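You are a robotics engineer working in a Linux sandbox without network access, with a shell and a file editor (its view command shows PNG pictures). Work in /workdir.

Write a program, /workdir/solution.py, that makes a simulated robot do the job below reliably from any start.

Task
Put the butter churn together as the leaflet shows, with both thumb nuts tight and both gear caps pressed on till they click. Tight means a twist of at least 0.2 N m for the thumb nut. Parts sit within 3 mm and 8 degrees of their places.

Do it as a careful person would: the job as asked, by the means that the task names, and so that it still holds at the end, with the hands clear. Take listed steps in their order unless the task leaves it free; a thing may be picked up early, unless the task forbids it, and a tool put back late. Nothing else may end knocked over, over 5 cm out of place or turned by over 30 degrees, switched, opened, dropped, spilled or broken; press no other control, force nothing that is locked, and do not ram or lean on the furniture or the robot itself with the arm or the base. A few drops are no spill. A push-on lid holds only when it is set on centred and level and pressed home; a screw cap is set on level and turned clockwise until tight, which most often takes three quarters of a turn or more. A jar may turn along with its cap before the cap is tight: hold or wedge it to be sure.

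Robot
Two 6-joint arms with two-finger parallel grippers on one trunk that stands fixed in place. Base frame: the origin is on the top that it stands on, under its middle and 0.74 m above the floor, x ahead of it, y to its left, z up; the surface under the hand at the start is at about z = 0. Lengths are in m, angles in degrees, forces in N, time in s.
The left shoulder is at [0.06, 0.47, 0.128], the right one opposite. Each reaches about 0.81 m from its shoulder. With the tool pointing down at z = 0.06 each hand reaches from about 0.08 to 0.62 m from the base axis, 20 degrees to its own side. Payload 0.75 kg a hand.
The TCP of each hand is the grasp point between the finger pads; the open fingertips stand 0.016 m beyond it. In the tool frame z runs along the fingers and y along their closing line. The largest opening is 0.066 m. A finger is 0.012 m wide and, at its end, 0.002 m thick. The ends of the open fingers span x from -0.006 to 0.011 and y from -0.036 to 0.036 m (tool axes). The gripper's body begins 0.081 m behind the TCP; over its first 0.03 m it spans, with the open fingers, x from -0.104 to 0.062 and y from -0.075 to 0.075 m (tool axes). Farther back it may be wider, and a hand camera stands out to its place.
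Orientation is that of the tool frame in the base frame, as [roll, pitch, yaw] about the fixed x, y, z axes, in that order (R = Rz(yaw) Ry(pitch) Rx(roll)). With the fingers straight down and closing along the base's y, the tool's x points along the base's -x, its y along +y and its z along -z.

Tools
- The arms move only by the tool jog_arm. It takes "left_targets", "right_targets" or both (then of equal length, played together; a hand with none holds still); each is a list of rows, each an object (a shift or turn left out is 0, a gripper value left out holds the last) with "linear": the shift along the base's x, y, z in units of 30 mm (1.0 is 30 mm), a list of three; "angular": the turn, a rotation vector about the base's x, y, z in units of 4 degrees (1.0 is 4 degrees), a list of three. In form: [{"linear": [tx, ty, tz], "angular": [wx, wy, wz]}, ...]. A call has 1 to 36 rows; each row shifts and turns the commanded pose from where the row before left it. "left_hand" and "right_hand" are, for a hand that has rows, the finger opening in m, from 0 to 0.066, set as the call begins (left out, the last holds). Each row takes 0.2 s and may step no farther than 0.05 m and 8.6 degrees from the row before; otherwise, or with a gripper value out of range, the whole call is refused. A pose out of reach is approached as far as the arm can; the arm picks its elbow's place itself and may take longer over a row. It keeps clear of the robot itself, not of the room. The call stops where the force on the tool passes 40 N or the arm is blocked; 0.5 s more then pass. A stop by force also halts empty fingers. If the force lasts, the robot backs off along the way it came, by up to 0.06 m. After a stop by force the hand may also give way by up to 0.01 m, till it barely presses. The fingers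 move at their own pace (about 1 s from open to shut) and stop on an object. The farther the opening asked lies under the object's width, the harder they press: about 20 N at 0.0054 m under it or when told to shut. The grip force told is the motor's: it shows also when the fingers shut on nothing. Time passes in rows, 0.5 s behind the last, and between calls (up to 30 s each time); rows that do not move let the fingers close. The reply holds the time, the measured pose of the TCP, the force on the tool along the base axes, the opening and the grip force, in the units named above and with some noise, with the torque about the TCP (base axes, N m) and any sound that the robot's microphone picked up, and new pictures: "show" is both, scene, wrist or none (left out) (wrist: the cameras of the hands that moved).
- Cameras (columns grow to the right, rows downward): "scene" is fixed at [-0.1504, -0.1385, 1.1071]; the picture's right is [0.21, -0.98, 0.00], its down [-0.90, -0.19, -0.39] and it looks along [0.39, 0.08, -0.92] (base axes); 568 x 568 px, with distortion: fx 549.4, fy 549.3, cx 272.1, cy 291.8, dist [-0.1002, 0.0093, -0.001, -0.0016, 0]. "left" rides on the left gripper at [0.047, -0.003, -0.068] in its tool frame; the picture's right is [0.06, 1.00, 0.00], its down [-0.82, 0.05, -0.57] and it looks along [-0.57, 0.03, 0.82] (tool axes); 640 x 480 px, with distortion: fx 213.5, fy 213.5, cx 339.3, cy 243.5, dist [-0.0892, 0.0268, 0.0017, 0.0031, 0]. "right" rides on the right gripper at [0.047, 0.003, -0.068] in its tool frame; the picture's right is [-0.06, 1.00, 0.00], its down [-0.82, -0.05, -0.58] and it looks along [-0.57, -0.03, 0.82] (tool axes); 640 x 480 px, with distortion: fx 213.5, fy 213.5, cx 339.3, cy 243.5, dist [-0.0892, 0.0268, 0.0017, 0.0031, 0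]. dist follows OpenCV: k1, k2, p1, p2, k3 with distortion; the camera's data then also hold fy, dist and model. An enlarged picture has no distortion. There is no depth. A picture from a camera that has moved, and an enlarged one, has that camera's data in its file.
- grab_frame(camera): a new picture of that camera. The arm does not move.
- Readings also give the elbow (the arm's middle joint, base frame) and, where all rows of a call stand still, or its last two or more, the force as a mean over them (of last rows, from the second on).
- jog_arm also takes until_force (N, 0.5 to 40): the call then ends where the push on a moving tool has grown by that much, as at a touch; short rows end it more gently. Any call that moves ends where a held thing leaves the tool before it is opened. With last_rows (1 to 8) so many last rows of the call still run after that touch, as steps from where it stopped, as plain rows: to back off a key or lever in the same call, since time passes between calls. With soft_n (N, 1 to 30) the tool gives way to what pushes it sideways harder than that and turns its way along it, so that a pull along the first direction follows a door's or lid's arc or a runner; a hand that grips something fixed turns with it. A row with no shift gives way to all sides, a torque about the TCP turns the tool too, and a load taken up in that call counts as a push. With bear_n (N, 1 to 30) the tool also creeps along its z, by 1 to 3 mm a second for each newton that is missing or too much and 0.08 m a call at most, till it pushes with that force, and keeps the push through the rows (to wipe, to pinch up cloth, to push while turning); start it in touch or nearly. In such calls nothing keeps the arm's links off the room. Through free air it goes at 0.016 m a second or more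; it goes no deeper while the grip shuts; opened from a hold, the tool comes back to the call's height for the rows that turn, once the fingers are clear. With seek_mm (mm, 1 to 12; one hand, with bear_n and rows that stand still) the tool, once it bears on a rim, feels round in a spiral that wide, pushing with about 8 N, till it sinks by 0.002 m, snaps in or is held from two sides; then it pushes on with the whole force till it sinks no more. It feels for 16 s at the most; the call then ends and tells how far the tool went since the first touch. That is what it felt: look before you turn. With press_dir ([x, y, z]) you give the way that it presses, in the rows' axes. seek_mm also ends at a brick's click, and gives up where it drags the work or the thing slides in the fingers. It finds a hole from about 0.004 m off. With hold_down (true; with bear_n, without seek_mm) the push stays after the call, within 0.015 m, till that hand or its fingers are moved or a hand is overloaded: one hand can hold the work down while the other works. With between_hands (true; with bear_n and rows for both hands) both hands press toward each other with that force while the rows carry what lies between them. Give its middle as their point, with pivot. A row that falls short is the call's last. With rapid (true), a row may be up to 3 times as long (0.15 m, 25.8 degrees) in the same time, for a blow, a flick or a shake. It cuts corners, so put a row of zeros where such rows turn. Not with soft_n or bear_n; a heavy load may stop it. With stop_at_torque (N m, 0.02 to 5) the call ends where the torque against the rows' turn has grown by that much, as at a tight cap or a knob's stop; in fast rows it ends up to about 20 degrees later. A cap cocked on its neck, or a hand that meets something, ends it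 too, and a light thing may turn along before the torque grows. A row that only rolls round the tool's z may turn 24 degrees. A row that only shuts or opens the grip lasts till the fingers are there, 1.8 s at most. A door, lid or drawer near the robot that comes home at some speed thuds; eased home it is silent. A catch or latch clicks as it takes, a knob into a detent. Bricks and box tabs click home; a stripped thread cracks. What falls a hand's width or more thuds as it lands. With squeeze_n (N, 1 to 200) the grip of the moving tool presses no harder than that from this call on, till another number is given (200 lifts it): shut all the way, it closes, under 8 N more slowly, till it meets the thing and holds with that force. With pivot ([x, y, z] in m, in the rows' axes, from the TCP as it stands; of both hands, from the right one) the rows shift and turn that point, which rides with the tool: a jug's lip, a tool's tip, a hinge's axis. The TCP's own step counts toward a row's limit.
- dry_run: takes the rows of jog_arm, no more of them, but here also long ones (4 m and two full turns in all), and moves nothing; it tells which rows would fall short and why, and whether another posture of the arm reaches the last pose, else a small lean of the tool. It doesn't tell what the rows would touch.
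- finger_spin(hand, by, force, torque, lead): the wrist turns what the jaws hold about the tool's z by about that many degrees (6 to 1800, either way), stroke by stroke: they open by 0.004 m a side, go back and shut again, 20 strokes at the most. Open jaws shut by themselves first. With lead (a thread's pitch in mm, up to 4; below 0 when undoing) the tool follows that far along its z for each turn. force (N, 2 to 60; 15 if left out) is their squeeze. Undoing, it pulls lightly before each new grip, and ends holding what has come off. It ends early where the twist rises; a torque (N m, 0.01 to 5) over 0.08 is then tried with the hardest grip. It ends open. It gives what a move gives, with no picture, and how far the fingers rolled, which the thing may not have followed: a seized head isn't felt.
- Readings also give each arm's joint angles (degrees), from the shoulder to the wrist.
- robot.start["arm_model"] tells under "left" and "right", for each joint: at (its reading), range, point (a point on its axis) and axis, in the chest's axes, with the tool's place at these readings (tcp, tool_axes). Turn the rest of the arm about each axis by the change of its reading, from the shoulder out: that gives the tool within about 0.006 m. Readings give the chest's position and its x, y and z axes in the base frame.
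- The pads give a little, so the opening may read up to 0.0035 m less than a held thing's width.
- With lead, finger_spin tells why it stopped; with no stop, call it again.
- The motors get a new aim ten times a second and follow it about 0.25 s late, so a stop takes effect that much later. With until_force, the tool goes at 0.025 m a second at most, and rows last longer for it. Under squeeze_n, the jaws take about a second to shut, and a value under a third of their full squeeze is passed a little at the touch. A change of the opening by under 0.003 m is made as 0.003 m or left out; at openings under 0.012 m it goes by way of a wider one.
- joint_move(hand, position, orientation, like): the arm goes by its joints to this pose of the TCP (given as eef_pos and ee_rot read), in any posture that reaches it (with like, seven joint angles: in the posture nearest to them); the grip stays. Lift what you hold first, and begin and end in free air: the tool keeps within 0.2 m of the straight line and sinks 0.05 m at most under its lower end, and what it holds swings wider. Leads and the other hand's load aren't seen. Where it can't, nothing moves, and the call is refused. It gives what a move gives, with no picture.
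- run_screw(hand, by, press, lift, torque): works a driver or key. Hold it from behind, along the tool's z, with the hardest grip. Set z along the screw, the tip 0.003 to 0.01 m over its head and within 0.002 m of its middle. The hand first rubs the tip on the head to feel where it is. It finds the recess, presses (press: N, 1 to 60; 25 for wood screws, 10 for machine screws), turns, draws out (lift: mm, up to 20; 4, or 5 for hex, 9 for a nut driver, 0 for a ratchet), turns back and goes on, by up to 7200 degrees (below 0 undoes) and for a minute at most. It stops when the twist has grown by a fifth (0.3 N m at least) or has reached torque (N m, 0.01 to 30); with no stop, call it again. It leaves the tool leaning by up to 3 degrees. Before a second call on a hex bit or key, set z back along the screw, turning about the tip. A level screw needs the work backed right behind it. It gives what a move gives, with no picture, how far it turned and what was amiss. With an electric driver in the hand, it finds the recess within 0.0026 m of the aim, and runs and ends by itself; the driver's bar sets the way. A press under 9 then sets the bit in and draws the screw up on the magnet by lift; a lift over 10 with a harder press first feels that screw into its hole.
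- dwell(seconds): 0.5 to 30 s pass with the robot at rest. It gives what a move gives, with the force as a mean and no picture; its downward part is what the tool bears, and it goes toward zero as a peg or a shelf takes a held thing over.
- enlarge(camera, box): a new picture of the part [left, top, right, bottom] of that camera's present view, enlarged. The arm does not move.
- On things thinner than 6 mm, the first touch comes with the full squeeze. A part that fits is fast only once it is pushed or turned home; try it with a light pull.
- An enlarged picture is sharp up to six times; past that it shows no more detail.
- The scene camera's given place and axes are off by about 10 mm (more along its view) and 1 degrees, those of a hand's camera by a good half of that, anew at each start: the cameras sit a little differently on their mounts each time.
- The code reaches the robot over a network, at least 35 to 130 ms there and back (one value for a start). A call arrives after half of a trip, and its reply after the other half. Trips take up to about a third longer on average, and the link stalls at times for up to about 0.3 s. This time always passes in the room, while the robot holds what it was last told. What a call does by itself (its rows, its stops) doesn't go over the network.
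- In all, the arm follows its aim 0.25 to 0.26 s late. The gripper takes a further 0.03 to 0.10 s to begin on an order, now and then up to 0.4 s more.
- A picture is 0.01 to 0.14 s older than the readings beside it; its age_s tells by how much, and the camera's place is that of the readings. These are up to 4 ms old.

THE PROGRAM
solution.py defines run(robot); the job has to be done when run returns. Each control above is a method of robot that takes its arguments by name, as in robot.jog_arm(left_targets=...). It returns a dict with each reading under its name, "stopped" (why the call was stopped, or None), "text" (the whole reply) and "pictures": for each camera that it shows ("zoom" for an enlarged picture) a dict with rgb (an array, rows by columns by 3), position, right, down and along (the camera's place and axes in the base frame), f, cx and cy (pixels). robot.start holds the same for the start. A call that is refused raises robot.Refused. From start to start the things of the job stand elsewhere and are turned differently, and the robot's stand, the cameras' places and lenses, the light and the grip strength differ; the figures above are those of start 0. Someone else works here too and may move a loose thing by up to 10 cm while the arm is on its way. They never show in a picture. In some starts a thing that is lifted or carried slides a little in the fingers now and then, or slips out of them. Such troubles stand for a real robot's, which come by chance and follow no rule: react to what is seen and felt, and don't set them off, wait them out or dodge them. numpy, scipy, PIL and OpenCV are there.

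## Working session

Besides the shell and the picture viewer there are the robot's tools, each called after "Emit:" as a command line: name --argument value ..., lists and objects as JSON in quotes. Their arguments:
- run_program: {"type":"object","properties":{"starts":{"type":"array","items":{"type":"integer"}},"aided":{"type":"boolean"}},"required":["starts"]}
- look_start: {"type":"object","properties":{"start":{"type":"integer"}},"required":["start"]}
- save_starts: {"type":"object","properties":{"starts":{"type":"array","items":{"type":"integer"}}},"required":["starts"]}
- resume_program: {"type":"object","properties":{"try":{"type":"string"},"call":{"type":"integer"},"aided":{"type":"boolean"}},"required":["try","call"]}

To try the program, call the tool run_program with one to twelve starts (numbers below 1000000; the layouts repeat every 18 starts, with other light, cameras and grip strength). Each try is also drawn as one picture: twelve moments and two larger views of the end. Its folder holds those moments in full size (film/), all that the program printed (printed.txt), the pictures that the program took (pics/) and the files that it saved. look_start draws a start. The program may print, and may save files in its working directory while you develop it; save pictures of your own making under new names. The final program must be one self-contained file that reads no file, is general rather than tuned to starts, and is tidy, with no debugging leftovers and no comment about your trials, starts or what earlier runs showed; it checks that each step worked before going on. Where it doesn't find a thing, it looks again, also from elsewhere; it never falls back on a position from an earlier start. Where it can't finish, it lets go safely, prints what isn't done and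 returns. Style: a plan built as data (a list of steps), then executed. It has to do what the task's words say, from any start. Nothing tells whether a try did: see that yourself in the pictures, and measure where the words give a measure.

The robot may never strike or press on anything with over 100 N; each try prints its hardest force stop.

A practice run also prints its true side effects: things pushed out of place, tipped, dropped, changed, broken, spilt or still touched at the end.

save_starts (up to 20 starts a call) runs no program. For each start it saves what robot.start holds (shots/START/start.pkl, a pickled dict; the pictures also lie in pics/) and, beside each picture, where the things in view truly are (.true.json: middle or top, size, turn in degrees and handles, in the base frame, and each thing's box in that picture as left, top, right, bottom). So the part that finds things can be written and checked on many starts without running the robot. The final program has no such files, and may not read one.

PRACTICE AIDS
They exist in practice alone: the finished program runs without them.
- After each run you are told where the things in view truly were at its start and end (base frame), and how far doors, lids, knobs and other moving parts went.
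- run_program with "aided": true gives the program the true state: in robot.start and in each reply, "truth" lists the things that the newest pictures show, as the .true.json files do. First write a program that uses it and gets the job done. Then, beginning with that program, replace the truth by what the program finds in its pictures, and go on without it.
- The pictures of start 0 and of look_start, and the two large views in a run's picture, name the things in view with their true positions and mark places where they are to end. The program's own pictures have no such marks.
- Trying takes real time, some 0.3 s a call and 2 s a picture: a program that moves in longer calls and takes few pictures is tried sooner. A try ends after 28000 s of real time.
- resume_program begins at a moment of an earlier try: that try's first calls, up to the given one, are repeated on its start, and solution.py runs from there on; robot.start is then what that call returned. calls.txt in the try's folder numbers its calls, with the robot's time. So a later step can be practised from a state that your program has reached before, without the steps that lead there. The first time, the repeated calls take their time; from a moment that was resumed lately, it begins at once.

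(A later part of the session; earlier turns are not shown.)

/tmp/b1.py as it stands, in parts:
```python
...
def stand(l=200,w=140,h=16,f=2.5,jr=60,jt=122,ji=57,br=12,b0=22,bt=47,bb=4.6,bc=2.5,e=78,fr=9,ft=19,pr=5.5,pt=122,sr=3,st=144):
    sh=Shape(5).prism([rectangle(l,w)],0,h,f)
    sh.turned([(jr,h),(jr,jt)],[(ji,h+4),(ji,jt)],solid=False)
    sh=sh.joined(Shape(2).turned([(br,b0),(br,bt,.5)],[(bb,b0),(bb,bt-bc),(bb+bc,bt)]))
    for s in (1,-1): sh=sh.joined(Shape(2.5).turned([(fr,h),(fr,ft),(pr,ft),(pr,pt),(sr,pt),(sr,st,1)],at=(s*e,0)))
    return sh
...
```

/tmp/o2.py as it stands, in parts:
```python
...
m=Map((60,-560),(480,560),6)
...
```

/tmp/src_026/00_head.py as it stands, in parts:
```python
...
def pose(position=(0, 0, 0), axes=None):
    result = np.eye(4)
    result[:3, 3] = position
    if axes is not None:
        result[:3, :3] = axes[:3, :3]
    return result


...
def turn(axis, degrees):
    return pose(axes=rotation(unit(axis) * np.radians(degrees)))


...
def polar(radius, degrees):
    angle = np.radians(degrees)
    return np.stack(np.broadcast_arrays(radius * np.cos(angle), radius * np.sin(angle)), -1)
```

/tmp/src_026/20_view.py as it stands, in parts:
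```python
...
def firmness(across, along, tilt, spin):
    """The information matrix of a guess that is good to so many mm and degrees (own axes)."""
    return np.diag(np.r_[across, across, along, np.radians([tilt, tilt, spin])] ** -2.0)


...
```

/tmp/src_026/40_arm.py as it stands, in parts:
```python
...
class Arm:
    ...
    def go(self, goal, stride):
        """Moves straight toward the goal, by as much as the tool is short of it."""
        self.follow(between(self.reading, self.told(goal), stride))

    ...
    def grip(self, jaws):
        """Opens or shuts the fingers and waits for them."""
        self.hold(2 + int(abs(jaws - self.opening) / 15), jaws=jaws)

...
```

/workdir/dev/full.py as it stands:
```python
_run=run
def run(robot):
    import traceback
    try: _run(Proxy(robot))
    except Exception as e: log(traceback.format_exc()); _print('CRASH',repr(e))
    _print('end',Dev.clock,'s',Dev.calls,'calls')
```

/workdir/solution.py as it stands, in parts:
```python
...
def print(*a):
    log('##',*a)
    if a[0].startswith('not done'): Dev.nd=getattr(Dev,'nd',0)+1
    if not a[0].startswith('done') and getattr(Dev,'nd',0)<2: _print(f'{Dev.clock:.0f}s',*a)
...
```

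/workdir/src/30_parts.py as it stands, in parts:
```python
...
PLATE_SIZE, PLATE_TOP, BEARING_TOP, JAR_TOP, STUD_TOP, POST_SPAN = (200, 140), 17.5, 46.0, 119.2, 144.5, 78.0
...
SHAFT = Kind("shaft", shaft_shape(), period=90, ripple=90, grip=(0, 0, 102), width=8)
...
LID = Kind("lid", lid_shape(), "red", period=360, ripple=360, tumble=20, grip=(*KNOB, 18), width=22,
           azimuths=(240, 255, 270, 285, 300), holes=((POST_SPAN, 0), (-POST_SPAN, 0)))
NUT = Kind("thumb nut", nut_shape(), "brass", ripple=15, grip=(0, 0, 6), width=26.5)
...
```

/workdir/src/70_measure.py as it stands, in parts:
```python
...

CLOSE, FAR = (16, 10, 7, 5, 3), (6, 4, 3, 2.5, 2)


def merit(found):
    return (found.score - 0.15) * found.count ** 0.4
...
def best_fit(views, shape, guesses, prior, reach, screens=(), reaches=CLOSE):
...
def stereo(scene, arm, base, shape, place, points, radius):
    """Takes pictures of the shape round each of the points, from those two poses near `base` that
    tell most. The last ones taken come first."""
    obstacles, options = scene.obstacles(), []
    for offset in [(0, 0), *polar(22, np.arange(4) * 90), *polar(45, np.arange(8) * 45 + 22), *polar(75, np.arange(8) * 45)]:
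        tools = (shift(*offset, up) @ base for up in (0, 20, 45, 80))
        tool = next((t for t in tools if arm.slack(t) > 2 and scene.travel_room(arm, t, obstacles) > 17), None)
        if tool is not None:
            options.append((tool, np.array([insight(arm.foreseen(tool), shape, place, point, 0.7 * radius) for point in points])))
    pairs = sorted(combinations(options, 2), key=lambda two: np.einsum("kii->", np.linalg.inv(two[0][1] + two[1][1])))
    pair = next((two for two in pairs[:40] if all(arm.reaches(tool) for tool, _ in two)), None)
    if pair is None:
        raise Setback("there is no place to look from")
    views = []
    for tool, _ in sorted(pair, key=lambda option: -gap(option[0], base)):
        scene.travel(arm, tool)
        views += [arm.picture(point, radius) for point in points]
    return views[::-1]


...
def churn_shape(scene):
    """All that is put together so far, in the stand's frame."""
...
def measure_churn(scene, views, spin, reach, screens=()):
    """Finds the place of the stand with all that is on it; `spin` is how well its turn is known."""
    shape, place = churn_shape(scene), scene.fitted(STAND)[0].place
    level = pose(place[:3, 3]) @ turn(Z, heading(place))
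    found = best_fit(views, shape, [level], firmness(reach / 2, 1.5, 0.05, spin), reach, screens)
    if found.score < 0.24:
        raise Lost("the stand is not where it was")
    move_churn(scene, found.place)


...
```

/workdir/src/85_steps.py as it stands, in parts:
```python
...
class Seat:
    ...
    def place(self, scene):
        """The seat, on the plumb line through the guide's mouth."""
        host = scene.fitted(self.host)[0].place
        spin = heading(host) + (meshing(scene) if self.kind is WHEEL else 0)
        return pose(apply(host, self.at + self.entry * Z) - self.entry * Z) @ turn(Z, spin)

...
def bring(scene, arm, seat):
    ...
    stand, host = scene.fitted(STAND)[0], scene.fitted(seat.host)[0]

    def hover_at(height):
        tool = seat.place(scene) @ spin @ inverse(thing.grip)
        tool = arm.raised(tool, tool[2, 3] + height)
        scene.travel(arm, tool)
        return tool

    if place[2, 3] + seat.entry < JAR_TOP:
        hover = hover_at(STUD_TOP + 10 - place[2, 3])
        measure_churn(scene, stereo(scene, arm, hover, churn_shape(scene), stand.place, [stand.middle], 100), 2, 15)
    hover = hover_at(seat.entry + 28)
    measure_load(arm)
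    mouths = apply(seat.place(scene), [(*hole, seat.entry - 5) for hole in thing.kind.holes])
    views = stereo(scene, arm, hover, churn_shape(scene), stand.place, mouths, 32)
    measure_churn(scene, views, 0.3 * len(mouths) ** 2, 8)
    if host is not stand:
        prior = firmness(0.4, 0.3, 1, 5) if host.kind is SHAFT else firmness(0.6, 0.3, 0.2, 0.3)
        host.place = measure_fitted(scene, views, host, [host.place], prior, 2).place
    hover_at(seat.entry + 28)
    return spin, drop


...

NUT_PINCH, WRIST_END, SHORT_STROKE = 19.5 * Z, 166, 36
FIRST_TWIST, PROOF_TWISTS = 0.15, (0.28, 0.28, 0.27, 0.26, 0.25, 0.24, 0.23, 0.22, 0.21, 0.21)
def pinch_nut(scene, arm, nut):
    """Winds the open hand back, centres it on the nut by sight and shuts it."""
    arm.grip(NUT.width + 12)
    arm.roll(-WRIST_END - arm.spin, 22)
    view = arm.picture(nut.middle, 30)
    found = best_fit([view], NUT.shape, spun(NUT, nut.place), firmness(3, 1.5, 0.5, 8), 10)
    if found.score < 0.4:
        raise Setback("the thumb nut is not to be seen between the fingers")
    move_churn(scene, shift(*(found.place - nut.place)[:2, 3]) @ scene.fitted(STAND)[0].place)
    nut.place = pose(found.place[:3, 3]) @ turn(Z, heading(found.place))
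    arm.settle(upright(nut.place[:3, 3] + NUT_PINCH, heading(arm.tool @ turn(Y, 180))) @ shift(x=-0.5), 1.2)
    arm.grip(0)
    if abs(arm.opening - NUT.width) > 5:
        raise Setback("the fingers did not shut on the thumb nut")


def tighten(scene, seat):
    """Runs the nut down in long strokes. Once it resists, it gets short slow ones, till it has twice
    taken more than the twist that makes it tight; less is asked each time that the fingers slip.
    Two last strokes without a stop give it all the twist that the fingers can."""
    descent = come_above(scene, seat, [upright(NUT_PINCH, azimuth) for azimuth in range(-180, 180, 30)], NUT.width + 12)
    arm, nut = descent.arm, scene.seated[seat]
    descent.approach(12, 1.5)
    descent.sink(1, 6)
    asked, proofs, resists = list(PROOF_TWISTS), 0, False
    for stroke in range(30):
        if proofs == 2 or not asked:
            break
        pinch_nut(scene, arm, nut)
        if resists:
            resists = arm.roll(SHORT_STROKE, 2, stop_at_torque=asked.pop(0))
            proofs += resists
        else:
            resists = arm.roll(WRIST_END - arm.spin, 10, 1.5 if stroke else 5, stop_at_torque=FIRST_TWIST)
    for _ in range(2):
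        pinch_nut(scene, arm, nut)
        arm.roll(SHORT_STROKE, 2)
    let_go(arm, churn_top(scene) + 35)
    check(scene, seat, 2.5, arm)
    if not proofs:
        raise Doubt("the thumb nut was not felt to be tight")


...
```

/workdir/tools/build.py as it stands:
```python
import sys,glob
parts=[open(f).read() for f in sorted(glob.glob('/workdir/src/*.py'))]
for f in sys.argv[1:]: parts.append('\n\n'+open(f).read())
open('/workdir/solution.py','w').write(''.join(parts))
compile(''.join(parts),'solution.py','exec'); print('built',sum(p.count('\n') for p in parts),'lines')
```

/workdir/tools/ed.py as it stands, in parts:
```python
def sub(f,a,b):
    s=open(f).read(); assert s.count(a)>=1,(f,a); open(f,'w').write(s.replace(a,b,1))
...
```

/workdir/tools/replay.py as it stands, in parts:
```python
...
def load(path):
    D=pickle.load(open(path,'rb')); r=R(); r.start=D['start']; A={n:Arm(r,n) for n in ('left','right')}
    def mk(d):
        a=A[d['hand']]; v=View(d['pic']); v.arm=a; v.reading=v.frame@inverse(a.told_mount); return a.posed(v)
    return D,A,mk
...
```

```bash
cd /workdir && python3 - <<'E'
exec(open('/workdir/tools/ed.py').read())
f='src/70_measure.py'
sub(f,'''CLOSE, FAR = (16, 10, 7, 5, 3), (6, 4, 3, 2.5, 2)
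''','''CLOSE, FAR = (16, 10, 7, 5, 3), (6, 4, 3, 2.5, 2)
VIEWPOINTS = [(0, 0), *polar(22, np.arange(4) * 90), *polar(45, np.arange(8) * 45 + 22), *polar(75, np.arange(8) * 45)]
PAST_THE_LID = [*polar(120, np.arange(8) * 45 + 22)]
''')
sub(f,'''    for offset in [(0, 0), *polar(22, np.arange(4) * 90), *polar(45, np.arange(8) * 45 + 22), *polar(75, np.arange(8) * 45)]:
''','''    for offset in VIEWPOINTS + (PAST_THE_LID if arm.load and arm.load.kind is LID else []):
''')
sub(f,'''    found = best_fit(views, shape, [level], firmness(reach / 2, 1.5, 0.05, spin), reach, screens)
''','''    guesses = [level @ turn(Z, share * spin) for share in ((0, -2, 2) if spin > 1 else (0,))]
    found = best_fit(views, shape, guesses, firmness(reach / 2, 1.5, 0.05, spin), reach, screens)
''')
f='src/85_steps.py'
sub(f,'''    if place[2, 3] + seat.entry < JAR_TOP:
        hover = hover_at(STUD_TOP + 10 - place[2, 3])
        measure_churn(scene, stereo(scene, arm, hover, churn_shape(scene), stand.place, [stand.middle], 100), 2, 15)
''','''    overviews = []
    if thing.kind in (SHAFT, LID):
        hover = hover_at(max(STUD_TOP + 10 - place[2, 3], seat.entry + 28))
        overviews = stereo(scene, arm, hover, churn_shape(scene), stand.place, [stand.middle], 100)
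        measure_churn(scene, overviews, 2, 15)
''')
sub(f,'''    measure_churn(scene, views, 0.3 * len(mouths) ** 2, 8)
''','''    if thing.kind is LID:
        measure_churn(scene, overviews + views, 1, 4)
    else:
        measure_churn(scene, views, 0.3, 8)
''')
sub(f,'NUT_PINCH, WRIST_END, SHORT_STROKE = 19.5 * Z','NUT_PINCH, WRIST_END, SHORT_STROKE = 21 * Z')
sub(f,'''    """Winds the open hand back, centres it on the nut by sight and shuts it."""
    arm.grip(NUT.width + 12)
''','''    """Winds the open hand back well above the lid, centres it on the nut by sight and shuts it."""
    arm.grip(NUT.width + 12)
    arm.go(pose(nut.place[:3, 3] + NUT_PINCH + 5 * Z, arm.tool), 10)
''')
sub(f,'1.5 if stroke else 5','1 if stroke else 5')
E
for s in 9 5 13; do echo == $s; grep -B6 -A8 "## setback" runs/029_start$s/log.txt | cut -c1-230; done | head -120
```

```text
== 9
[104 151s]   loose paddle s=0.68 n=333 d= [ 1.7 -1.2  0.6 -1.5 -1.3 -0. ] mid [293.6 143.7  23.9] yaw -5 tilt 0  TRUE [291. 147.  23.] foot 12 yaw -95 tilt 0 [ddle:0.68] 3.7s
[104 151s]   WAY paddle [294. 144.  24.] left cost 16.1 jaws 40 pick az -51 slant 20 slack 20 | end az -43 slant 20 slack 18 at [319. -42.  79.] 0.3s
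[110 160s]   approach 13.2 in 5: off [ 0.3 -0.3 13.8] F [ 1.1 -0.5  0.9] rot [-0.4 -0.1  0.2] open 40.0
[113 163s]   sink -0.2 True in 3: off [ 0.5  0.5 -0.2] F [-0.8 -0.3  1. ] rot [ 0.  -0.1  0.1] open 40.0 behind 0.9
[116 166s]   load paddle s=0.65 n=121 d= [-0.9  2.1  1.  -0.6 -0.2  0.4] mid [292.8 146.4  24.1] yaw -5 tilt 1 open 24.1 grip 22.4 TRUE [290. 150.  23.] foot 12 yaw -95 tilt 0 [ddle:0.65] 0.1s
[118 168s]   >> jog_arm stopped in row 4 (left hand): the held thing left the tool; the commanded pose is now the measured one stopped in row 4 (left hand): the held thing left the tool; the commanded pose is now the measured one
[118 168s] ## setback (slide a paddle onto the shaft): a part slipped out of the left hand
[150 205s]   calib 0.86 [array([ 1. ,  0. , -0.4, -3.3, -0.8,  0.5]), array([-0. ,  0.4, -0.5, -0.5,  0.7, -1.6])] 5s
[150 205s]   fit find_stand churn s=0.47 n=1931 d= [-2.2  2.2 -0.6 -0.1  0.  -0. ] at [318.9 -41.9  -0.6] yaw -90 tilt 0.1
[150 205s]   things stand [319. -42.  72.] | shaft [319. -41.  91.] | lid [ 422. -295.   33.] | wheel [ 152. -307.   25.] | r cap [476. 249.   9.] | r cap [474. 308.   8.] | pacer [205.  99.   8.] | shing [373. 271.  21.] |  gear 
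[150 205s] STEP 1 slide a paddle onto the shaft
[150 205s]   WAY paddle [292. 145.  24.] left cost 16.1 jaws 40 pick az -129 slant 19 slack 39 | end az -43 slant 20 slack 18 at [319. -41.  78.] 0.4s
[156 245s]   loose paddle s=0.38 n=313 d= [-38.3 -22.2 -12.9  42.6  -6.3   5.4] mid [256.2 110.8   6.8] yaw 12 tilt 43  TRUE [375. 175.  23.] foot 12 yaw -83 tilt 0 [ddle:0.38 ddle:0.34] 13.1s
[156 245s] ## setback (slide a paddle onto the shaft): the paddle is not where it was seen
[186 295s]   calib 0.88 [array([ 0.7,  0. , -0.4, -3.2, -0.8,  0.4]), array([-0.1,  0.6, -0.7, -0.5,  0.8, -1.6])] 4s
[186 295s]   fit find_stand churn s=0.46 n=1966 d= [ 0.9  0.   0.3  0.   0.1 -0.2] at [318.9 -42.9   0.3] yaw -91 tilt 0.1
[186 295s]   things stand [319. -43.  73.] | shaft [319. -42.  92.] | lid [ 423. -296.   32.] | wheel [ 153. -307.   24.] | r cap [477. 248.   8.] | r cap [473. 307.   8.] | pacer [204.  98.   8.] | shing [373. 271.  21.] |  gear 
[186 295s] STEP 1 slide a paddle onto the shaft
[186 295s]   WAY paddle [377. 172.  23.] left cost 16.3 jaws 40 pick az -128 slant 19 slack 33 | end az -44 slant 20 slack 18 at [319. -43.  79.] 0.2s
[192 331s]   loose paddle s=0.65 n=346 d= [-0.1 -1.8  0.6 -1.2  1.2 -0.3] mid [377.2 170.7  23.8] yaw 7 tilt 0  TRUE [375. 175.  23.] foot 12 yaw -83 tilt 0 [ddle:0.65] 1.9s
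[192 331s]   WAY paddle [377. 171.  24.] left cost 16.5 jaws 40 pick az -128 slant 20 slack 33 | end az -44 slant 20 slack 18 at [319. -43.  79.] 0.2s
[198 339s]   approach 13.1 in 5: off [-0.2  1.  12.9] F [-0.4 -0.9  1.2] rot [ 0.1 -0.   0. ] open 40.0
--
[1242 1562s]   loose gear cap s=0.64 n=254 d= [ 1.3  0.3  1.1 -1.9 -2.6  3.4] mid [474.5 307.3   8.2] yaw 4 tilt 1  TRUE [471. 311.   7.] foot 0 yaw -147 tilt 0 [ cap:0.64] 1.2s
[1242 1562s]   WAY gear cap [475. 307.   8.] left cost 16.6 jaws 33 pick az -165 slant 30 slack 18 | end az -65 slant 30 slack 17 at [381. -38. 148.] 1.3s
[1248 1576s]   approach 15.4 in 5: off [-1.  -0.8 14.5] F [ 0.3 -0.3  0.8] rot [0.1 0.3 0.2] open 33.0
[1251 1578s]   sink -0.2 True in 3: off [-0.6 -0.7  0.1] F [-0.2 -0.4  1.1] rot [-0.1 -0.1  0.1] open 33.0 behind 2.7
[1254 1581s]   load gear cap s=0.71 n=80 d= [ 0.7 -0.3  0.2 -0.7  0.5  0. ] mid [473.9 306.7   8.6] yaw 0 tilt 0 open 16.2 grip 22.0 TRUE [471. 312.   7.] foot 0 yaw -147 tilt 0 [ cap:0.71] 0.1s
[1256 1586s]   >> jog_arm stopped in row 14 (left hand): the held thing left the tool; the commanded pose is now the measured one heard: thud | stopped in row 14 (left hand): the held thing left the tool; the commanded pose is now
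[1256 1586s] ## setback (set the other gear cap onto the axle): a part slipped out of the left hand
[1288 1623s]   calib 0.83 [array([ 0.9, -0.1, -0.3, -3.2, -0.9,  0.4]), array([-0. ,  0.4, -0.5, -0.5,  0.6, -1.6])] 5s
[1288 1623s]   fit find_stand churn s=0.46 n=1764 d= [-1.2 -0.3 -1.9  0.  -0.  -0. ] at [325.9 -32.   -1.9] yaw -94 tilt 0.1
[1288 1623s]   things stand [326. -32.  70.] | shaft [325. -32.  90.] | lid [326. -32. 139.] | wheel [381. -36. 158.] | r cap [325. -33. 157.] | pacer [325. -31.  79.] | shing [325. -32. 127.] |  gear [325. -32. 142.] | b nut [331
[1288 1623s] STEP 14 set the other gear cap onto the axle
[1288 1623s]   WAY gear cap [405. 260.  21.] left cost 15.5 jaws 33 pick az 43 slant 29 slack 39 | end az -65 slant 30 slack 17 at [381. -37. 148.] 1.6s
[1294 1661s]   loose gear cap s=0.70 n=242 d= [ 0.7  0.7  1.5  1.4 -0.7  2.7] mid [405.6 260.3  20.5] yaw 1 tilt 0  TRUE [403. 263.  19.] foot 12 yaw -108 tilt 0 [ cap:0.70] 1.2s
[1294 1661s]   WAY gear cap [406. 260.  21.] left cost 15.7 jaws 33 pick az -120 slant 30 slack 36 | end az -65 slant 30 slack 17 at [381. -37. 148.] 1.6s
[1300 1675s]   approach 15.4 in 5: off [-0.1 -0.7 15. ] F [-0.2 -0.3  1.7] rot [-0.1  0.2  0.1] open 32.5
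== 5
[980 1095s]   loose crank wheel s=0.78 n=494 d= [-0.7 -1.1 -0.1  0.2  0.3  0.1] mid [ 198.9 -169.3   35. ] yaw -15 tilt 0  TRUE [ 198. -169.   35.] foot 12 yaw -15 tilt 0 [heel:0.78] 5.0s
[980 1095s]   WAY crank wheel [ 199. -169.   35.] right cost 11.6 jaws 34 pick az 75 slant 10 slack 33 | end az -2 slant 10 slack 11 at [349.  -4. 136.] 0.7s
[987 1108s]   approach 24.0 in 6: off [-0.8  0.4 25.2] F [-1.5  0.6  0. ] rot [ 0.1 -0.1  0.2] open 33.9
[992 1111s]   sink -0.2 True in 5: off [ 0.  -0.1 -0.5] F [0.3 0.5 1.4] rot [-0.2  0.1 -0.2] open 33.9 behind 0.3
[995 1114s]   load crank wheel s=0.82 n=168 d= [-0.1 -0.   1.  -0.4 -0.6 -0.1] mid [ 197.3 -169.2   35.3] yaw -15 tilt 0 open 16.2 grip 33.0 TRUE [ 196. -168.   35.] foot 12 yaw -15 tilt 0 [heel:0.82] 0.2s
[997 1118s]   >> jog_arm stopped in row 10 (right hand): the held thing left the tool; the commanded pose is now the measured one heard: thud | stopped in row 10 (right hand): the held thing left the tool; the commanded pose is no
[997 1118s] ## setback (set the crank wheel onto the lid's axle): a part slipped out of the right hand
[1029 1155s]   calib 0.85 [array([ 0.5,  0.4, -0.7, -1. ,  0.7,  2.8]), array([ 0.4,  0. , -0.2, -0.4, -0.4, -0.3])] 5s
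[1029 1155s]   fit find_stand churn s=0.46 n=1741 d= [ 2.8 -2.2 -0.9 -0.1  0.   0.1] at [295.2  -0.7  -0.9] yaw -91 tilt 0.1
[1029 1155s]   things stand [295.  -1.  71.] | lid [295.  -2. 139.] | pacer [296.  -0.  79.] | shing [295.  -1. 127.] |  gear [295.  -1. 141.] | b nut [294. -79. 134.] | b nut [297.  78. 133.] | shaft [295.  -1.  92.] | addle [296
[1029 1155s] STEP 11 set the crank wheel onto the lid's axle
[1029 1155s]   WAY crank wheel [ 191. -207.   35.] right cost 12.3 jaws 34 pick az -22 slant 12 slack 34 | end az -92 slant 10 slack 15 at [350.  -3. 136.] 0.6s
[1034 1188s]   loose crank wheel s=0.76 n=489 d= [ 0.3 -1.  -3.1 -4.4 -1.1 -5.4] mid [ 190.8 -205.8   35.2] yaw -28 tilt 0  TRUE [ 189. -206.   35.] foot 12 yaw -28 tilt 0 [heel:0.76] 3.6s
[1035 1188s]   WAY crank wheel [ 191. -206.   35.] right cost 12.1 jaws 34 pick az -28 slant 10 slack 35 | end az -92 slant 10 slack 15 at [350.  -3. 136.] 0.6s
[1041 1198s]   approach 24.0 in 5: off [-1.2  0.  24.4] F [0.3 0.4 1.4] rot [-0.   0.4  0.4] open 33.9
--
[1185 1388s]   INSPECT gear cap height -0.1 miss [-0.2 -0.1 -0.1] TRUE [295.  -2. 155.] foot 148 yaw 11 tilt 0 TRUE [295.  -2.  72.] foot 0 yaw -92 tilt 0
[1185 1388s] CHECKPOINT 13 call 1185
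[1185 1388s] ## done: press the shaft's cap home
[1185 1388s] STEP 14 set the other gear cap onto the axle
[1185 1388s]   WAY gear cap [368. 280.  20.] left cost 11.4 jaws 33 pick az -166 slant 17 slack 31 | end az -62 slant 20 slack 17 at [352.  -5. 149.] 1.3s
[1190 1403s]   loose gear cap s=0.04 n=39 d= [ -12.9  -27.9   36.6   67.5   -4.2 -103.2] mid [347.3 250.   51.6] yaw -114 tilt 60  TRUE [326. 351.  19.] foot 12 yaw 20 tilt 0 [ cap:0.05  cap:0.04] 2.9s
[1190 1403s] ## setback (set the other gear cap onto the axle): the gear cap is not where it was seen
[1220 1443s]   calib 0.85 [array([ 0.6,  0.4, -0.6, -1. ,  0.7,  2.9]), array([ 0.3,  0.2, -0.4, -0.4, -0.3, -0.4])] 5s
[1220 1443s]   fit find_stand churn s=0.47 n=1753 d= [ 1.   0.9 -0.6 -0.1  0.  -0.1] at [296.5  -1.6  -0.6] yaw -92 tilt 0.2
[1220 1443s]   things stand [297.  -2.  72.] | lid [296.  -3. 139.] | pacer [297.  -1.  79.] | shing [296.  -2. 128.] |  gear [296.  -2. 141.] | b nut [293. -80. 134.] | b nut [299.  77. 133.] | shaft [296.  -2.  92.] | addle [297
[1220 1443s] STEP 14 set the other gear cap onto the axle
[1220 1443s]   WAY gear cap [326. 351.  22.] left cost 11.0 jaws 33 pick az -148 slant 14 slack 33 | end az -62 slant 20 slack 18 at [351.  -5. 148.] 1.2s
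[1226 1479s]   loose gear cap s=0.68 n=256 d= [  1.   -2.8   0.2 -10.2   3.3  -3.6] mid [327.2 349.6  19.7] yaw -2 tilt 0  TRUE [326. 351.  19.] foot 12 yaw 20 tilt 0 [ cap:0.68] 1.2s
[1226 1479s]   WAY gear cap [327. 350.  20.] left cost 11.8 jaws 33 pick az 15 slant 20 slack 23 | end az -62 slant 20 slack 18 at [351.  -5. 148.] 1.1s
[1234 1493s]   approach 15.4 in 7: off [-0.4 -0.2 15.5] F [1.  0.2 1.5] rot [-0.  -0.3 -0.1] open 33.0
== 13
[1061 1230s]   INSPECT small gear height 2.6 miss [ 0.1 -0.2  2.6] TRUE [289.   6. 140.] foot 134 yaw -92 tilt 1 TRUE [289.   5.  72.] foot 0 yaw -92 tilt 0
[1061 1230s] CHECKPOINT 10 call 1061
[1061 1230s] ## done: set the small gear onto the shaft
[1061 1230s] STEP 11 set the crank wheel onto the lid's axle
[1061 1230s]   WAY crank wheel [ 203. -265.   34.] right cost 11.9 jaws 34 pick az 98 slant 10 slack 34 | end az -136 slant 10 slack 13 at [343.   5. 136.] 0.6s
[1066 1242s]   loose crank wheel s=0.10 n=455 d= [ -18.2    7.9   -1.6   13.3   11.  -175.4] mid [ 217.1 -281.7   34.2] yaw -33 tilt 10  TRUE [ 260. -330.   35.] foot 12 yaw 143 tilt 0 [heel:0.09 heel:0.10] 7.1s
[1066 1242s] ## setback (set the crank wheel onto the lid's axle): the crank wheel is not where it was seen
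[1096 1285s]   calib 0.86 [array([-1.2,  0.7, -0.7,  3.8,  0.7, -3. ]), array([-1. , -0.3, -0. ,  2.9,  0.1, -2.7])] 5s
[1096 1285s]   fit find_stand churn s=0.48 n=1719 d= [ 3.2 -1.  -2.5 -0.1  0.   0.2] at [289.1   8.3  -2.5] yaw -91 tilt 0.0
[1096 1285s]   things stand [289.   8.  70.] | lid [289.   7. 139.] | pacer [289.   8.  77.] | shing [289.   8. 126.] |  gear [289.   8. 141.] | b nut [288. -70. 133.] | b nut [291.  86. 133.] | shaft [289.   8.  89.] | addle [289
[1096 1285s] STEP 11 set the crank wheel onto the lid's axle
[1096 1285s]   WAY crank wheel [ 260. -328.   34.] right cost 12.4 jaws 34 pick az 83 slant 11 slack 30 | end az -151 slant 10 slack 14 at [344.   6. 136.] 0.6s
[1101 1314s]   loose crank wheel s=0.78 n=476 d= [ 0.6  0.2 -0.7 -0.4 -1.  -0. ] mid [ 259.3 -328.7   35.5] yaw 143 tilt 1  TRUE [ 260. -330.   35.] foot 12 yaw 143 tilt 0 [heel:0.78] 2.8s
[1101 1314s]   WAY crank wheel [ 259. -329.   36.] right cost 12.3 jaws 34 pick az 83 slant 10 slack 30 | end az -151 slant 10 slack 14 at [344.   6. 136.] 0.6s
[1106 1323s]   approach 23.9 in 4: off [ 0.5 -0.2 24.9] F [0.5 0.1 1.3] rot [ 0.2 -0.  -0.1] open 34.0
```

```bash
cd /workdir && python3 tools/build.py && awk 'length>125' solution.py | wc -l; awk 'length>120' solution.py | wc -l; awk '{print length}' solution.py | sort -n | tail -3; python3 -m pyflakes solution.py 2>&1 | head; python3 - <<'E'
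import ast,re,collections
s=open('/workdir/solution.py').read(); t=ast.parse(s)
words=collections.Counter(re.findall(r'[A-Za-z_][A-Za-z_0-9]*',re.sub(r'""".*?"""','',s,flags=re.S)))
names=set()
for n in ast.walk(t):
    if isinstance(n,(ast.FunctionDef,ast.ClassDef)): names.add(n.name)
    if isinstance(n,ast.Name) and isinstance(n.ctx,ast.Store): names.add(n.id)
    if isinstance(n,ast.Attribute) and isinstance(n.ctx,ast.Store): names.add(n.attr)
    if isinstance(n,ast.alias): names.add(n.asname or n.name)
    if isinstance(n,ast.arg): names.add(n.arg)
print([n for n in names if words[n]<2])
for f in ast.walk(t):
    if isinstance(f,ast.FunctionDef):
        st={n.id for n in ast.walk(f) if isinstance(n,ast.Name) and isinstance(n.ctx,ast.Store)}|{a.arg for a in f.args.args}
        ld={n.id for n in ast.walk(f) if isinstance(n,ast.Name) and isinstance(n.ctx,ast.Load)}
        u=st-ld-{'_','self'}
        if u: print(f.name,u)
at=collections.Counter(n.attr for n in ast.walk(t) if isinstance(n,ast.Attribute) and isinstance(n.ctx,ast.Load))
print('attrs never read',{n.attr for n in ast.walk(t) if isinstance(n,ast.Attribute) and isinstance(n.ctx,ast.Store) and not at[n.attr]})
print('methods never used',[m.name for c in t.body if isinstance(c,ast.ClassDef) for m in c.body if isinstance(m,ast.FunctionDef) and not at[m.name] and not m.name.startswith('__')])
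E
sed -n 110,184p src/10_shape.py; cat src/50_calibrate.py
```

```text
built 2324 lines
31
61
136
139
147
python3.13: No module named pyflakes
['__post_init__']
attrs never read set()
methods never used []
            ends = np.clip(np.sort((np.array([[z0], [z1]]) - points[:, 2]) / climb, 0), 0, 1)
            which = np.flatnonzero((ends[1] > ends[0]) & ~hidden)
            first, last = (points[which, :2] + end[which, None] * rays[which, :2] for end in ends)
            return which, first, last - first

        for x, y, z0, z1, radius, bore in self.tubes:
            which, start, run = within(z0, z1)
            start = start - [x, y]
            share = np.clip(-np.sum(start * run, 1) / (np.sum(run * run, 1) + 1e-12), 0, 1)
            nearest = np.linalg.norm(start + share[:, None] * run, axis=1)
            farthest = np.maximum(np.linalg.norm(start, axis=1), np.linalg.norm(start + run, axis=1))
            hidden[which] = (nearest < radius) & (farthest > bore)
        for walls, z0, z1, _ in self.prisms:
            which, start, run = within(z0, z1)
            run = run + 1e-6
            dx, dy = walls[:, 0] - start[:, :1], walls[:, 1] - start[:, 1:]
            across = run[:, :1] * walls[:, 3] - run[:, 1:] * walls[:, 2] + 1e-15
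            on_ray = (dx * walls[:, 3] - dy * walls[:, 2]) / across
            on_wall = (dx * run[:, 1:] - dy * run[:, :1]) / across
            crossing = (on_wall >= 0) & (on_wall < 1) & (on_ray > 0)
            hidden[which] = (crossing & (on_ray < 1)).any(1) | (crossing.sum(1) % 2 == 1)
        return hidden

    def outline(self, eye):
        """The edges that show from the eye: points, tangents, outward normals, weights, and
        whether each is a silhouette."""
        centre, tangent, first, second = (self.edges[:, i:i + 3] for i in (0, 3, 6, 9))
        radius, weight = self.edges[:, 12:].T
        sight = unit(centre - eye)
        side = unit(np.cross(tangent, sight))
        middle = first + second
        flank = ~middle.any(1)
        facing = np.c_[np.sum(first * sight, 1), np.sum(second * sight, 1)] < 0
        contour = flank | (facing[:, 0] != facing[:, 1])
        side *= np.where(flank, np.sign(radius), np.sign(np.sum(side * middle, 1)))[:, None]
        outward = np.where(contour[:, None], side, unit(middle))
        points = centre + np.abs(radius)[:, None] * outward
        weight = weight * np.where(contour, 1.0, np.where(radius > 0.45, 0.15, 0.6))
        shown = np.flatnonzero((flank | facing.any(1)) & (np.abs(np.sum(tangent * sight, 1)) < 0.98))
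        clear = points + outward * np.where(flank, 0.2, 0.2 + 0.45 * radius)[:, None]
        shown = shown[~self.hides(clear[shown], eye)]
        return points[shown], tangent[shown], outward[shown], weight[shown], contour[shown]


def rectangle(length, width):
    return np.array([[1, -1], [1, 1], [-1, 1], [-1, -1]]) * [length / 2, width / 2]


def toothed(count, tooth):
    """The outline of a gear; a half tooth is given from the root up as radius and half width."""
    radius, half = np.array(tooth, float).T
    spread = np.degrees(np.arcsin(half / radius))
    angles = np.arange(count)[:, None] * 360 / count + np.r_[-spread, spread[::-1]]
    return polar(np.r_[radius, radius[::-1]], angles).reshape(-1, 2)


class Hull:
    """The convex solid round some points."""

    def __init__(self, corners):
        self.corners = np.array(list(corners), float)
        self.planes = np.unique(ConvexHull(self.corners).equations.round(6), axis=0)

    def depths(self, points):
        return points @ self.planes[:, :3].T + self.planes[:, 3]

    def distance(self, points):
        return self.depths(points).max(1)

    def hides(self, points, eye):
        here, there = self.depths(points) - 0.4, self.depths(eye) - 0.4
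        crossing = here / (here - there + 1e-12)
        enters = np.where(here > 0, np.where(there > 0, 2, crossing), 0).max(1)
        leaves = np.where(there > 0, np.where(here > 0, -1, crossing), 1).min(1)
        return enters < leaves


# ---------------------------------------------------------------- calibration

class Map:
    """A grid over the table's top."""

    def __init__(self, low, high, pitch):
        self.low, self.pitch = np.array(low, float), pitch
        self.points = np.stack(np.meshgrid(*(np.arange(a, b, pitch) for a, b in zip(low, high)), indexing="ij"), -1)

    def sample(self, view, image, height):
        """The image laid out on the grid at that height, and where the view really shows it."""
        points = np.dstack([self.points, np.full(self.points.shape[:2], height)])
        pixels = view.project(points).astype(np.float32)
        ahead = unit(points - view.eye) @ view.frame[:3, 2] > 0.5
        free = cv2.remap(view.free, pixels, None, cv2.INTER_NEAREST) > 0
        return cv2.remap(image, pixels, None, cv2.INTER_LINEAR), ahead & free

    def stencil(self, shape, reach):
        """A function of x and y, sampled at this grid's pitch."""
        steps = np.arange(-(reach // self.pitch), reach // self.pitch + 1) * self.pitch
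        return shape(np.stack(np.meshgrid(steps, steps, indexing="ij"), -1)).astype(np.float32)


def locate_camera(arm):
    """Finds how the camera sits on the hand from its view of the fingers."""
    view = arm.picture(apply(arm.tool, (5, 0, 0)), 48)
    view.frame, view.screens = arm.told_mount, []
    edges = finger_edges(arm.opening)
    guesses = [np.eye(4)] + [place for _, place in slide(view, edges, np.eye(4), 12, keep=2)]
    best = max((fit([view], edges, guess, firmness(8, 8, 3, 3), (24, 14, 9, 6, 4, 3, 2)) for guess in guesses),
               key=lambda found: found.score)
    if best.score > arm.mount_score:
        arm.mount, arm.mount_score = inverse(best.place) @ arm.told_mount, best.score


def board_view(view):
    """The view with the boards in white on black; the red lid counts as hiding them."""
    image = view.image.blurred(1.0)
    red, green, blue = np.moveaxis(image, 2, 0)
    light = image.mean(2)
    mask = (light < 0.6 * np.percentile(light[view.free > 0], 75)) & (red > 1.12 * green) & (red > 1.2 * blue)
    mask = cv2.morphologyEx(mask.astype(np.uint8), cv2.MORPH_OPEN, np.ones((5, 5)))
    mask = cv2.morphologyEx(mask, cv2.MORPH_CLOSE, np.ones((9, 9)))
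    result = copy(view)
    result.image = Image(np.dstack([200 * mask] * 3))
    result.free = view.free * cv2.erode((red < 2.5 * green + 15).astype(np.uint8), np.ones((13, 13)))
    return result


def guess_boards(views):
    """The two boards' rough places: the dasher board is the one farther left."""
    table = Map((20, -760), (600, 600), 8)
    votes, looks = np.zeros((2, *table.points.shape[:2]), np.float32)
    for view in views:
        mask, seen = table.sample(view, view.image.rgb[..., 0], BOARD_HEIGHT)
        votes += seen * (mask / 100 - 1)
        looks += seen
    scores = {}
    for spin in range(-130, -49, 5):
        def square(points):
            reach = np.abs(points @ turn(Z, spin)[:2, :2]).max(-1)
            return (reach < 120) - 1.0 * ((reach > 140) & (reach < 165))
        scores[spin] = cv2.filter2D(votes / (looks + 0.5), -1, table.stencil(square, 240), borderType=cv2.BORDER_CONSTANT)
    spins, scores = list(scores), np.array(list(scores.values()))
    places = []
    for _ in BOARDS:
        spin, *cell = np.unravel_index(scores.argmax(), scores.shape)
        middle = table.points[tuple(cell)]
        places.append(shift(*middle) @ turn(Z, spins[spin]))
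        scores[:, np.linalg.norm(table.points - middle, axis=2) < 250] = -np.inf
    return dict(zip(BOARDS, sorted(places, key=lambda place: -place[1, 3])))


def calibrate(arms, views):
    """Finds the offsets of both arms' joints together with the boards' places, so that the
    boards' edges fit in all views. Gives those places and how well they fit."""
    masks = [board_view(view) for view in views]
    guesses = guess_boards(masks)
    spread = np.r_[[1.5, 0.7, 0.7, 3, 1.5, 3, 0.3, 0.3, 0.3, 0.15, 0.15, 0.15] * 2, [40, 40, 8] * 2]

    def arrange(values):
        for arm, own in zip(arms, values[:24].reshape(2, 12)):
            arm.offsets, arm.flange = own[:6], pose(own[6:9], rotation(np.radians(own[9:])))
        boards = [guess @ shift(x, y) @ turn(Z, spin) for guess, (x, y, spin) in zip(guesses.values(), values[24:].reshape(2, 3))]
        return boards, [view.arm.true(view.reading) @ view.arm.mount for view in views]

    values = np.zeros(len(spread))
    for reach in (40, 40, 28, 20, 14, 14, 10, 10, 8, 8, 8, 7, 7, 7, 7, 7, 7, 6, 6, 5, 5, 4, 4, 3, 3, 2.5, 2.5):
        nudged = [arrange(values + step) for step in 1e-3 * np.eye(len(values))]
        boards, cameras = arrange(values)
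        matrix, pull, scores = np.diag(spread ** -2.0), -values / spread ** 2, []
        for (i, view), (j, shape) in product(enumerate(masks if reach > 7 else views), enumerate(BOARDS.values())):
            view.frame = cameras[i]
            trace = Trace(view, shape, boards[j], limit=200)
            if len(trace.points) < 10:
                continue
            width = 0.4 * reach
            gaps, trust, best = trace.search(reach).pulls(boards[j], width)
            slopes = trace.jacobian(boards[j]) @ np.array(
                [difference(boards[j], cameras[i] @ inverse(c[i]) @ b[j]) * 1e3 for b, c in nudged]).T
            weighted = slopes.T * trace.weight * trace.contour * trust / (9 * width ** 2)
            matrix, pull = matrix + weighted @ slopes, pull + weighted @ gaps
            scores.extend(best[trace.contour])
        values += np.linalg.solve(matrix, pull)
    boards, _ = arrange(values)
    for view in views:
        view.arm.posed(view)
    return dict(zip(BOARDS, boards)), float(np.mean(scores))
```

```bash
cd /workdir && grep -n '.\{121,\}' src/*.py | cut -c1-200
```

```text
src/20_view.py:46:            points = (corners[:, None] + np.linspace(0, 1, 12)[:, None, None, None] * (corners - corners[:, None])).reshape(-1, 3)
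src/20_view.py:134:        self.strength = peak * contrast ** 2 / (contrast ** 2 + 0.05 ** 2) * (0.75 + 0.25 * np.minimum(contrast / 0.3, 1))
src/30_parts.py:43:    post = Shape(2).turned([(9, PLATE_TOP), (9, 22.5), (5.4, 22.5), (5.4, JAR_TOP), (2.8, JAR_TOP), (2.8, STUD_TOP, 0.8)])
src/30_parts.py:45:    return (Shape(5).prism([rectangle(*PLATE_SIZE)], 0, PLATE_TOP, 2.5).joined(bearing, weight=2).joined(jar, weight=0.4)
src/30_parts.py:51:            .turned([(4, 85), (4, 108.6, 0.5)]).prism([rectangle(5.3, 5.3)], 108.6, 122).turned([(2.2, 122), (2.2, 130, 1.5)]))
src/30_parts.py:62:    return Shape(1.5).turned([(11.4, 0, 0, 0), (12, 0.6), (12, 13.4), (11.4, 14, 0, 0.3)], [(6.2, 0), (6.2, 13), (7.2, 14)])
src/30_parts.py:80:            .turned([(8.5, 0, 0.5), (8.5, 4.2, 0, 0), (7.5, 4.2, 0, 0), (7.5, 14, 0, 0)], [(3.45, 0), (3.45, 13), (4.45, 14)]))
src/30_parts.py:158:STAND.balls = np.vstack([STAND.balls, [(*polar(58.3, angle), z, 2) for angle in range(0, 360, 8) for z in (45, 70, 95)]])
src/30_parts.py:160:PADDLE = Kind("paddle", paddle_shape(), period=90, ripple=90, tumble=90, grip=(0, 0, 17), width=24.2, azimuths=(45, 135, 225, 315))
src/40_arm.py:39:        rise = np.arctan2(z, np.hypot(x, y)) + np.arctan2(self.fore * np.sin(bend), self.upper + self.fore * np.cos(bend))
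src/40_arm.py:74:        position, angles, force = (np.array(reply[f"{self.name}_{key}"]) for key in ("eef_pos", "ee_rot", "wrist_force"))
src/40_arm.py:249:    return [{"linear": (step[:3] / 30).tolist(), "angular": (np.degrees(step[3:]) / 4).tolist()} for step in np.array(steps)]
src/50_calibrate.py:65:        scores[spin] = cv2.filter2D(votes / (looks + 0.5), -1, table.stencil(square, 240), borderType=cv2.BORDER_CONSTANT)
src/50_calibrate.py:86:        boards = [guess @ shift(x, y) @ turn(Z, spin) for guess, (x, y, spin) in zip(guesses.values(), values[24:].reshape(2, 3))]
src/60_scene.py:37:                       + [(60 + x, side * 470 + y, z, 10) for side in (1, -1) for radius, z in ((98, 10), (60, 45), (60, 70))
src/60_scene.py:103:        return min(self.room(GRIPPER_BODY, tool, obstacles), *(self.room([ARM_LINK], link, tall) for link in (upper, fore)))
src/60_scene.py:106:        rooms = [self.body_room(arm, tool, obstacles), self.room(fingers(round(max(arm.opening, arm.jaws))), tool, obstacles)]
src/60_scene.py:120:            legs = [arm.sweep(first, last) for first, last in zip(stops, stops[1:]) if np.abs(last - first).max() > 0.01]
src/60_scene.py:145:            arm.follow([arm.linkage.tool(angles) for leg in self.route(arm, goal) for angles in leg + leg[-1:]] or [arm.reading], jaws)
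src/70_measure.py:15:    """Fits from the guesses and from their likeliest shifts by up to `reach` mm, each with its guess; the best first."""
src/70_measure.py:20:    found = [(fit(views, shape, place, prior, reaches, screens, guess), guess) for guess, place in starts or [(guesses[0],) * 2]]
src/70_measure.py:28:        singles = [fit([view], shape, found.place, firmness(0.5, 0.5, 0.3, 0.3), reaches[2:], screens) for view in views]
src/70_measure.py:29:        found.score = sum(single.score * single.count for single in singles) / (sum(single.count for single in singles) + 1e-9)
src/70_measure.py:42:    way = np.linalg.solve(sum(across for across, _ in lines) + 0.003 * np.eye(3), sum(across @ point for across, point in lines))
src/70_measure.py:43:    return pose(way) @ place, [view.shifted(limited(across @ (way - point), 1.3)) for view, (across, point) in zip(views, lines)]
src/70_measure.py:48:    return [place @ turn(Z, spin) for spin in ((0, -kind.ripple / 3, kind.ripple / 3) if 0 < kind.ripple < 45 else (0,))]
src/70_measure.py:71:            options.append((tool, np.array([insight(arm.foreseen(tool), shape, place, point, 0.7 * radius) for point in points])))
src/70_measure.py:86:    return [turn(Z, spin) for spin in np.arange(0, span, np.clip(kind.ripple / 3, span / 32, 15))] if span else [np.eye(4)]
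src/70_measure.py:95:    return [swing(Z, direction) @ roll for direction in directions if angle_between(direction, Z) < kind.tumble + 3 for roll in rolls]
src/70_measure.py:108:             for found, _ in rough_fits([view], kind.shape, guesses, firmness(10, 10, 12, 8), reach, screens, CLOSE[:3])[:2]]
src/70_measure.py:112:        options = [(fit(seen, kind.shape, place, firmness(4, 4, 8, 8), CLOSE, screens), seen) for place, seen in options]
src/70_measure.py:121:    scores = {spin: fit(views, GEAR_HOLE, gear.place @ turn(Z, spin), firmness(0.1, 0.1, 0.1, 0.5), (4, 3), screens).score
src/72_search.py:5:LOOKOUTS = ((280, 620, 15), (300, 470, 0), (190, 310, 0), (330, 290, 45), (350, 100, -10), (200, 90, -50), (250, 260, -80))
src/72_search.py:8:        "brass": (0.02, -0.5, 0.18), "white": (-0.14, 0.28, 0.1), "table": (0.03, 0.02, 0.13), "drab": (0.03, 0.02, 0.35)}
src/72_search.py:61:            weight = seen / (1 + np.sum((self.points - view.eye[:2]) ** 2, 2, dtype=np.float32) / (view.eye[2] - height) ** 2) ** 3
src/72_search.py:76:            self.cloth = cv2.morphologyEx(self.cloth, operation, cv2.getStructuringElement(cv2.MORPH_ELLIPSE, (size, size)))
src/72_search.py:86:        turns = {PADDLE: spins(kind), SHAFT: [turn(Z, spin) @ turn(Y, 90) for spin in range(0, 180, 9)]}.get(kind, [np.eye(4)])
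src/72_search.py:90:                local = apply(inverse(axes), np.c_[points.reshape(-1, 2), np.full(points[..., 0].size, -100)]) + kind.middle
src/72_search.py:99:        heights = self.ground + (5 if kind is SHAFT else kind.height / 2) if self.height < 20 else 0 * best + self.height
src/72_search.py:100:        return [(best[i, j], np.r_[self.points[i, j], heights[i, j]], turns[scores[:, i, j].argmax()]) for i, j in cells]
src/72_search.py:119:        starts += [shift(*view.on_level(view.project(apply(place, 20 * Z)), 20)[:2]) @ pose(axes=place) for _, place in slid[:3]]
src/72_search.py:120:    found = best_fit(near[:5], shape, starts + [guesses[len(guesses) // 2]], firmness(15, 1, 0.1, 5), 0, reaches=(10, 6, 4, 3, 2))
src/72_search.py:132:            return (behind & within) - 1.0 * (within & (ahead < -4) & (ahead > -40) | behind & (np.abs(np.abs(aside) - 270) < 50))
src/72_search.py:163:        taken = [other for other in scene.things if (kind.hue in (other.kind.hue, "wood") or {kind, other.kind} <= {*LOOKALIKES, WHEEL})
src/72_search.py:164:                 and np.linalg.norm(other.middle - middle) < (8 if other.fitted and middle[2] > 20 else other.kind.radius + 8)]
src/72_search.py:201:        charts += [Chart(scene, views, images, middle - 130, middle + 130, height) for height in (32, 60, 85, 110, 135, 155)]
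src/75_ways.py:67:                    if slant(end @ back) < STEEPEST or self.kind is SHAFT), key=lambda pair: pair[0], default=(np.inf, None))
src/75_ways.py:75:        for lean, azimuth, (along, up) in product(LEANS, kind.azimuths, dodges[:None if start is self.thing.place and self.thing.tilt > 8 else 1]):
src/75_ways.py:89:        for (cost, tool), arm in product(sorted(self.holds(start), key=lambda hold: hold[0] + (slant(hold[1]) / 20) ** 2), scene.arms):
src/75_ways.py:94:            strain, jaws = min((self.strain(arm, tool, 40, kind.width + play) + 30 / play, kind.width + play) for play in (16, 9))
src/75_ways.py:95:            if cost + strain + 2 < best.cost and all(scene.room(fingers(round(jaws)), shift(z=up) @ tool, own) > 0.8 for up in (0, 6, 14)):
src/75_ways.py:98:                if cost + strain + last < best.cost and all(map(arm.reaches, (tool, shift(z=40) @ tool, end @ inverse(grip)))):
src/75_ways.py:109:        free = np.array([np.min(np.linalg.norm(self.obstacles[:, :2] - p[:2], axis=1) - self.obstacles[:, 3] - tall) for p in points])
src/75_ways.py:112:            return np.min([np.max(np.broadcast_arrays(*(np.linalg.norm((p - arm.linkage.shoulder)[..., :2], axis=-1) + extra
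src/75_ways.py:138:                    askew = twist(settled, rest) if self.kind.period == 360 else angle_between(settled[:3, 2], rest[:3, 2])
src/75_ways.py:140:                        yield (tip / 10) ** 2 + (askew / 30) ** 2, laid(self.kind, spot, settled @ turn(closing, tip)), 30
src/80_hands.py:153:        options = (planner.best_end(arm, thing.grip, planner.ends_anyhow(spot, place, thing.grip)) for spot in planner.spots(place))
src/80_hands.py:154:        set_down(scene, arm, next((end for cost, end in options if cost < np.inf and arm.reaches(end @ inverse(thing.grip))), home))
src/85_steps.py:128:    measure_churn(scene, [arm.picture(apply(stand.place, 100 * Z), 110)] + views, 2, 10, [(kind.shape, home())] * (not thing.fitted))
src/85_steps.py:242:    tools = [upright(CAP.height * Z, azimuth, lean) @ pose(-FINGERTIP) for azimuth in range(-180, 180, 15) for lean in (0, 10, 20)]
src/90_job.py:12:LEFT_POST, RIGHT_POST = (Seat(NUT, STAND, (x, 0, LID_LEVEL + LID_THICKNESS - 0.8), 18.5, proud=9) for x in (-POST_SPAN, POST_SPAN))
```

```bash
cd /workdir && cat tools/mock.py | head -70; cp -r src /tmp/src_pre_tidy; python3 tools/build.py dev/harness.py dev/watch.py dev/full.py; (time python3 tools/mock.py 3 > /tmp/mock_before.txt) 2>&1 | grep real; wc -l /tmp/mock_before.txt; grep -E "done|setback|CRASH" /tmp/mock_before.txt | head -20
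```

```text
# runs the whole program on a kinematic robot with perfect sight, to catch exceptions
exec(open('/workdir/tools/plans.py').read().split("if __name__")[0])
Ro=Rotation
class Fake:
    class Refused(Exception): pass
    def __init__(s,start):
        s.start=start; s.st=dict(start); s.mount={n:np.linalg.inv(s.T(n))@s.C(start['pictures'][n]) for n in ('left','right')}; s.spun=0
    def T(s,n): T=np.eye(4); T[:3,3]=s.st[n+'_eef_pos']; T[:3,:3]=Ro.from_euler('xyz',s.st[n+'_ee_rot'],degrees=True).as_matrix(); return T
    def C(s,p): T=np.eye(4); T[:3,3]=p['position']; T[:3,:3]=np.c_[p['right'],p['down'],p['along']]; return T
    def rep(s,**k): return {**s.st,'text':'','stopped':None,'pictures':{},**k}
    def jog_arm(s,**k):
        for n,arm in zip(('left','right'),SC.arms):
            T=s.T(n)
            for r in k.get(n+'_targets',[]):
                assert np.linalg.norm(r['linear'])*30<=50,r
                assert np.linalg.norm(r['angular'])*4<=8.6 or abs(unit(r['angular'])@T[:3,2])>.999 and np.linalg.norm(r['angular'])<=6,r
                T[:3,3]+=np.array(r['linear'])*.03; T[:3,:3]=Ro.from_rotvec(np.radians(r['angular'])*4).as_matrix()@T[:3,:3]; s.st['clock']+=.2
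            s.st[n+'_eef_pos']=list(T[:3,3]); s.st[n+'_ee_rot']=list(Ro.from_matrix(T[:3,:3]).as_euler('xyz',degrees=True))
            if n+'_hand' in k: s.st[n+'_opening']=k[n+'_hand'] or (arm.load.kind.width/1e3 if arm.load else .026)
            s.spun+='stop_at_torque' in k; s.st[n+'_wrist_torque']=[0,0,.4*(s.spun>6)]
        s.st['clock']+=.6
        return s.rep(stopped='the torque grew' if 'stop_at_torque' in k and s.spun%7>3 else None)
    def grab_frame(s,camera,**k):
        C=s.T(camera)@s.mount[camera]; p={**s.start['pictures'][camera],'position':C[:3,3],'right':C[:3,0],'down':C[:3,1],'along':C[:3,2]}
        return s.rep(pictures={camera:p,'zoom':p})
    enlarge=grab_frame
    def dry_run(s,**k): return s.rep(text='every row is in reach')
def best_fit(views,shape,guesses,*a,**k): return Fit(guesses[0],.7,100,None)
def find_pose(views,kind,guesses,*a): return Fit(guesses[0],.7,100,None)
def find_stand(*a): pass
def survey(scene,wanted): pass
for s in map(int,sys.argv[1:]):
    SC=layout(s); r=Proxy(Fake(SC.robot.start)); SC.robot=r
    for a in SC.arms: a.robot=r
    _S=Scene; Scene=lambda robot:SC; run(r); Scene=_S
built 2471 lines
real	0m37.916s
225 /tmp/mock_before.txt
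done: stand the shaft in the jar's bearing
done: slide a paddle onto the shaft
done: slide the spacer onto the shaft
done: slide the other paddle onto the shaft
done: set the lid onto the posts
done: set a thumb nut onto the left post
done: tighten the left thumb nut
done: set the other thumb nut onto the right post
done: tighten the right thumb nut
done: slide the bushing into the lid
done: set the small gear onto the shaft
done: set the crank wheel onto the lid's axle
done: set a gear cap onto the shaft
setback (press the shaft's cap home): the fingertips did not meet the gear cap
setback (press the shaft's cap home): the fingertips did not meet the gear cap
setback (press the shaft's cap home): the fingertips did not meet the gear cap
setback (press the shaft's cap home): the fingertips did not meet the gear cap
setback (press the shaft's cap home): the fingertips did not meet the gear cap
setback (press the shaft's cap home): the fingertips did not meet the gear cap
setback (press the shaft's cap home): the fingertips did not meet the gear cap
```

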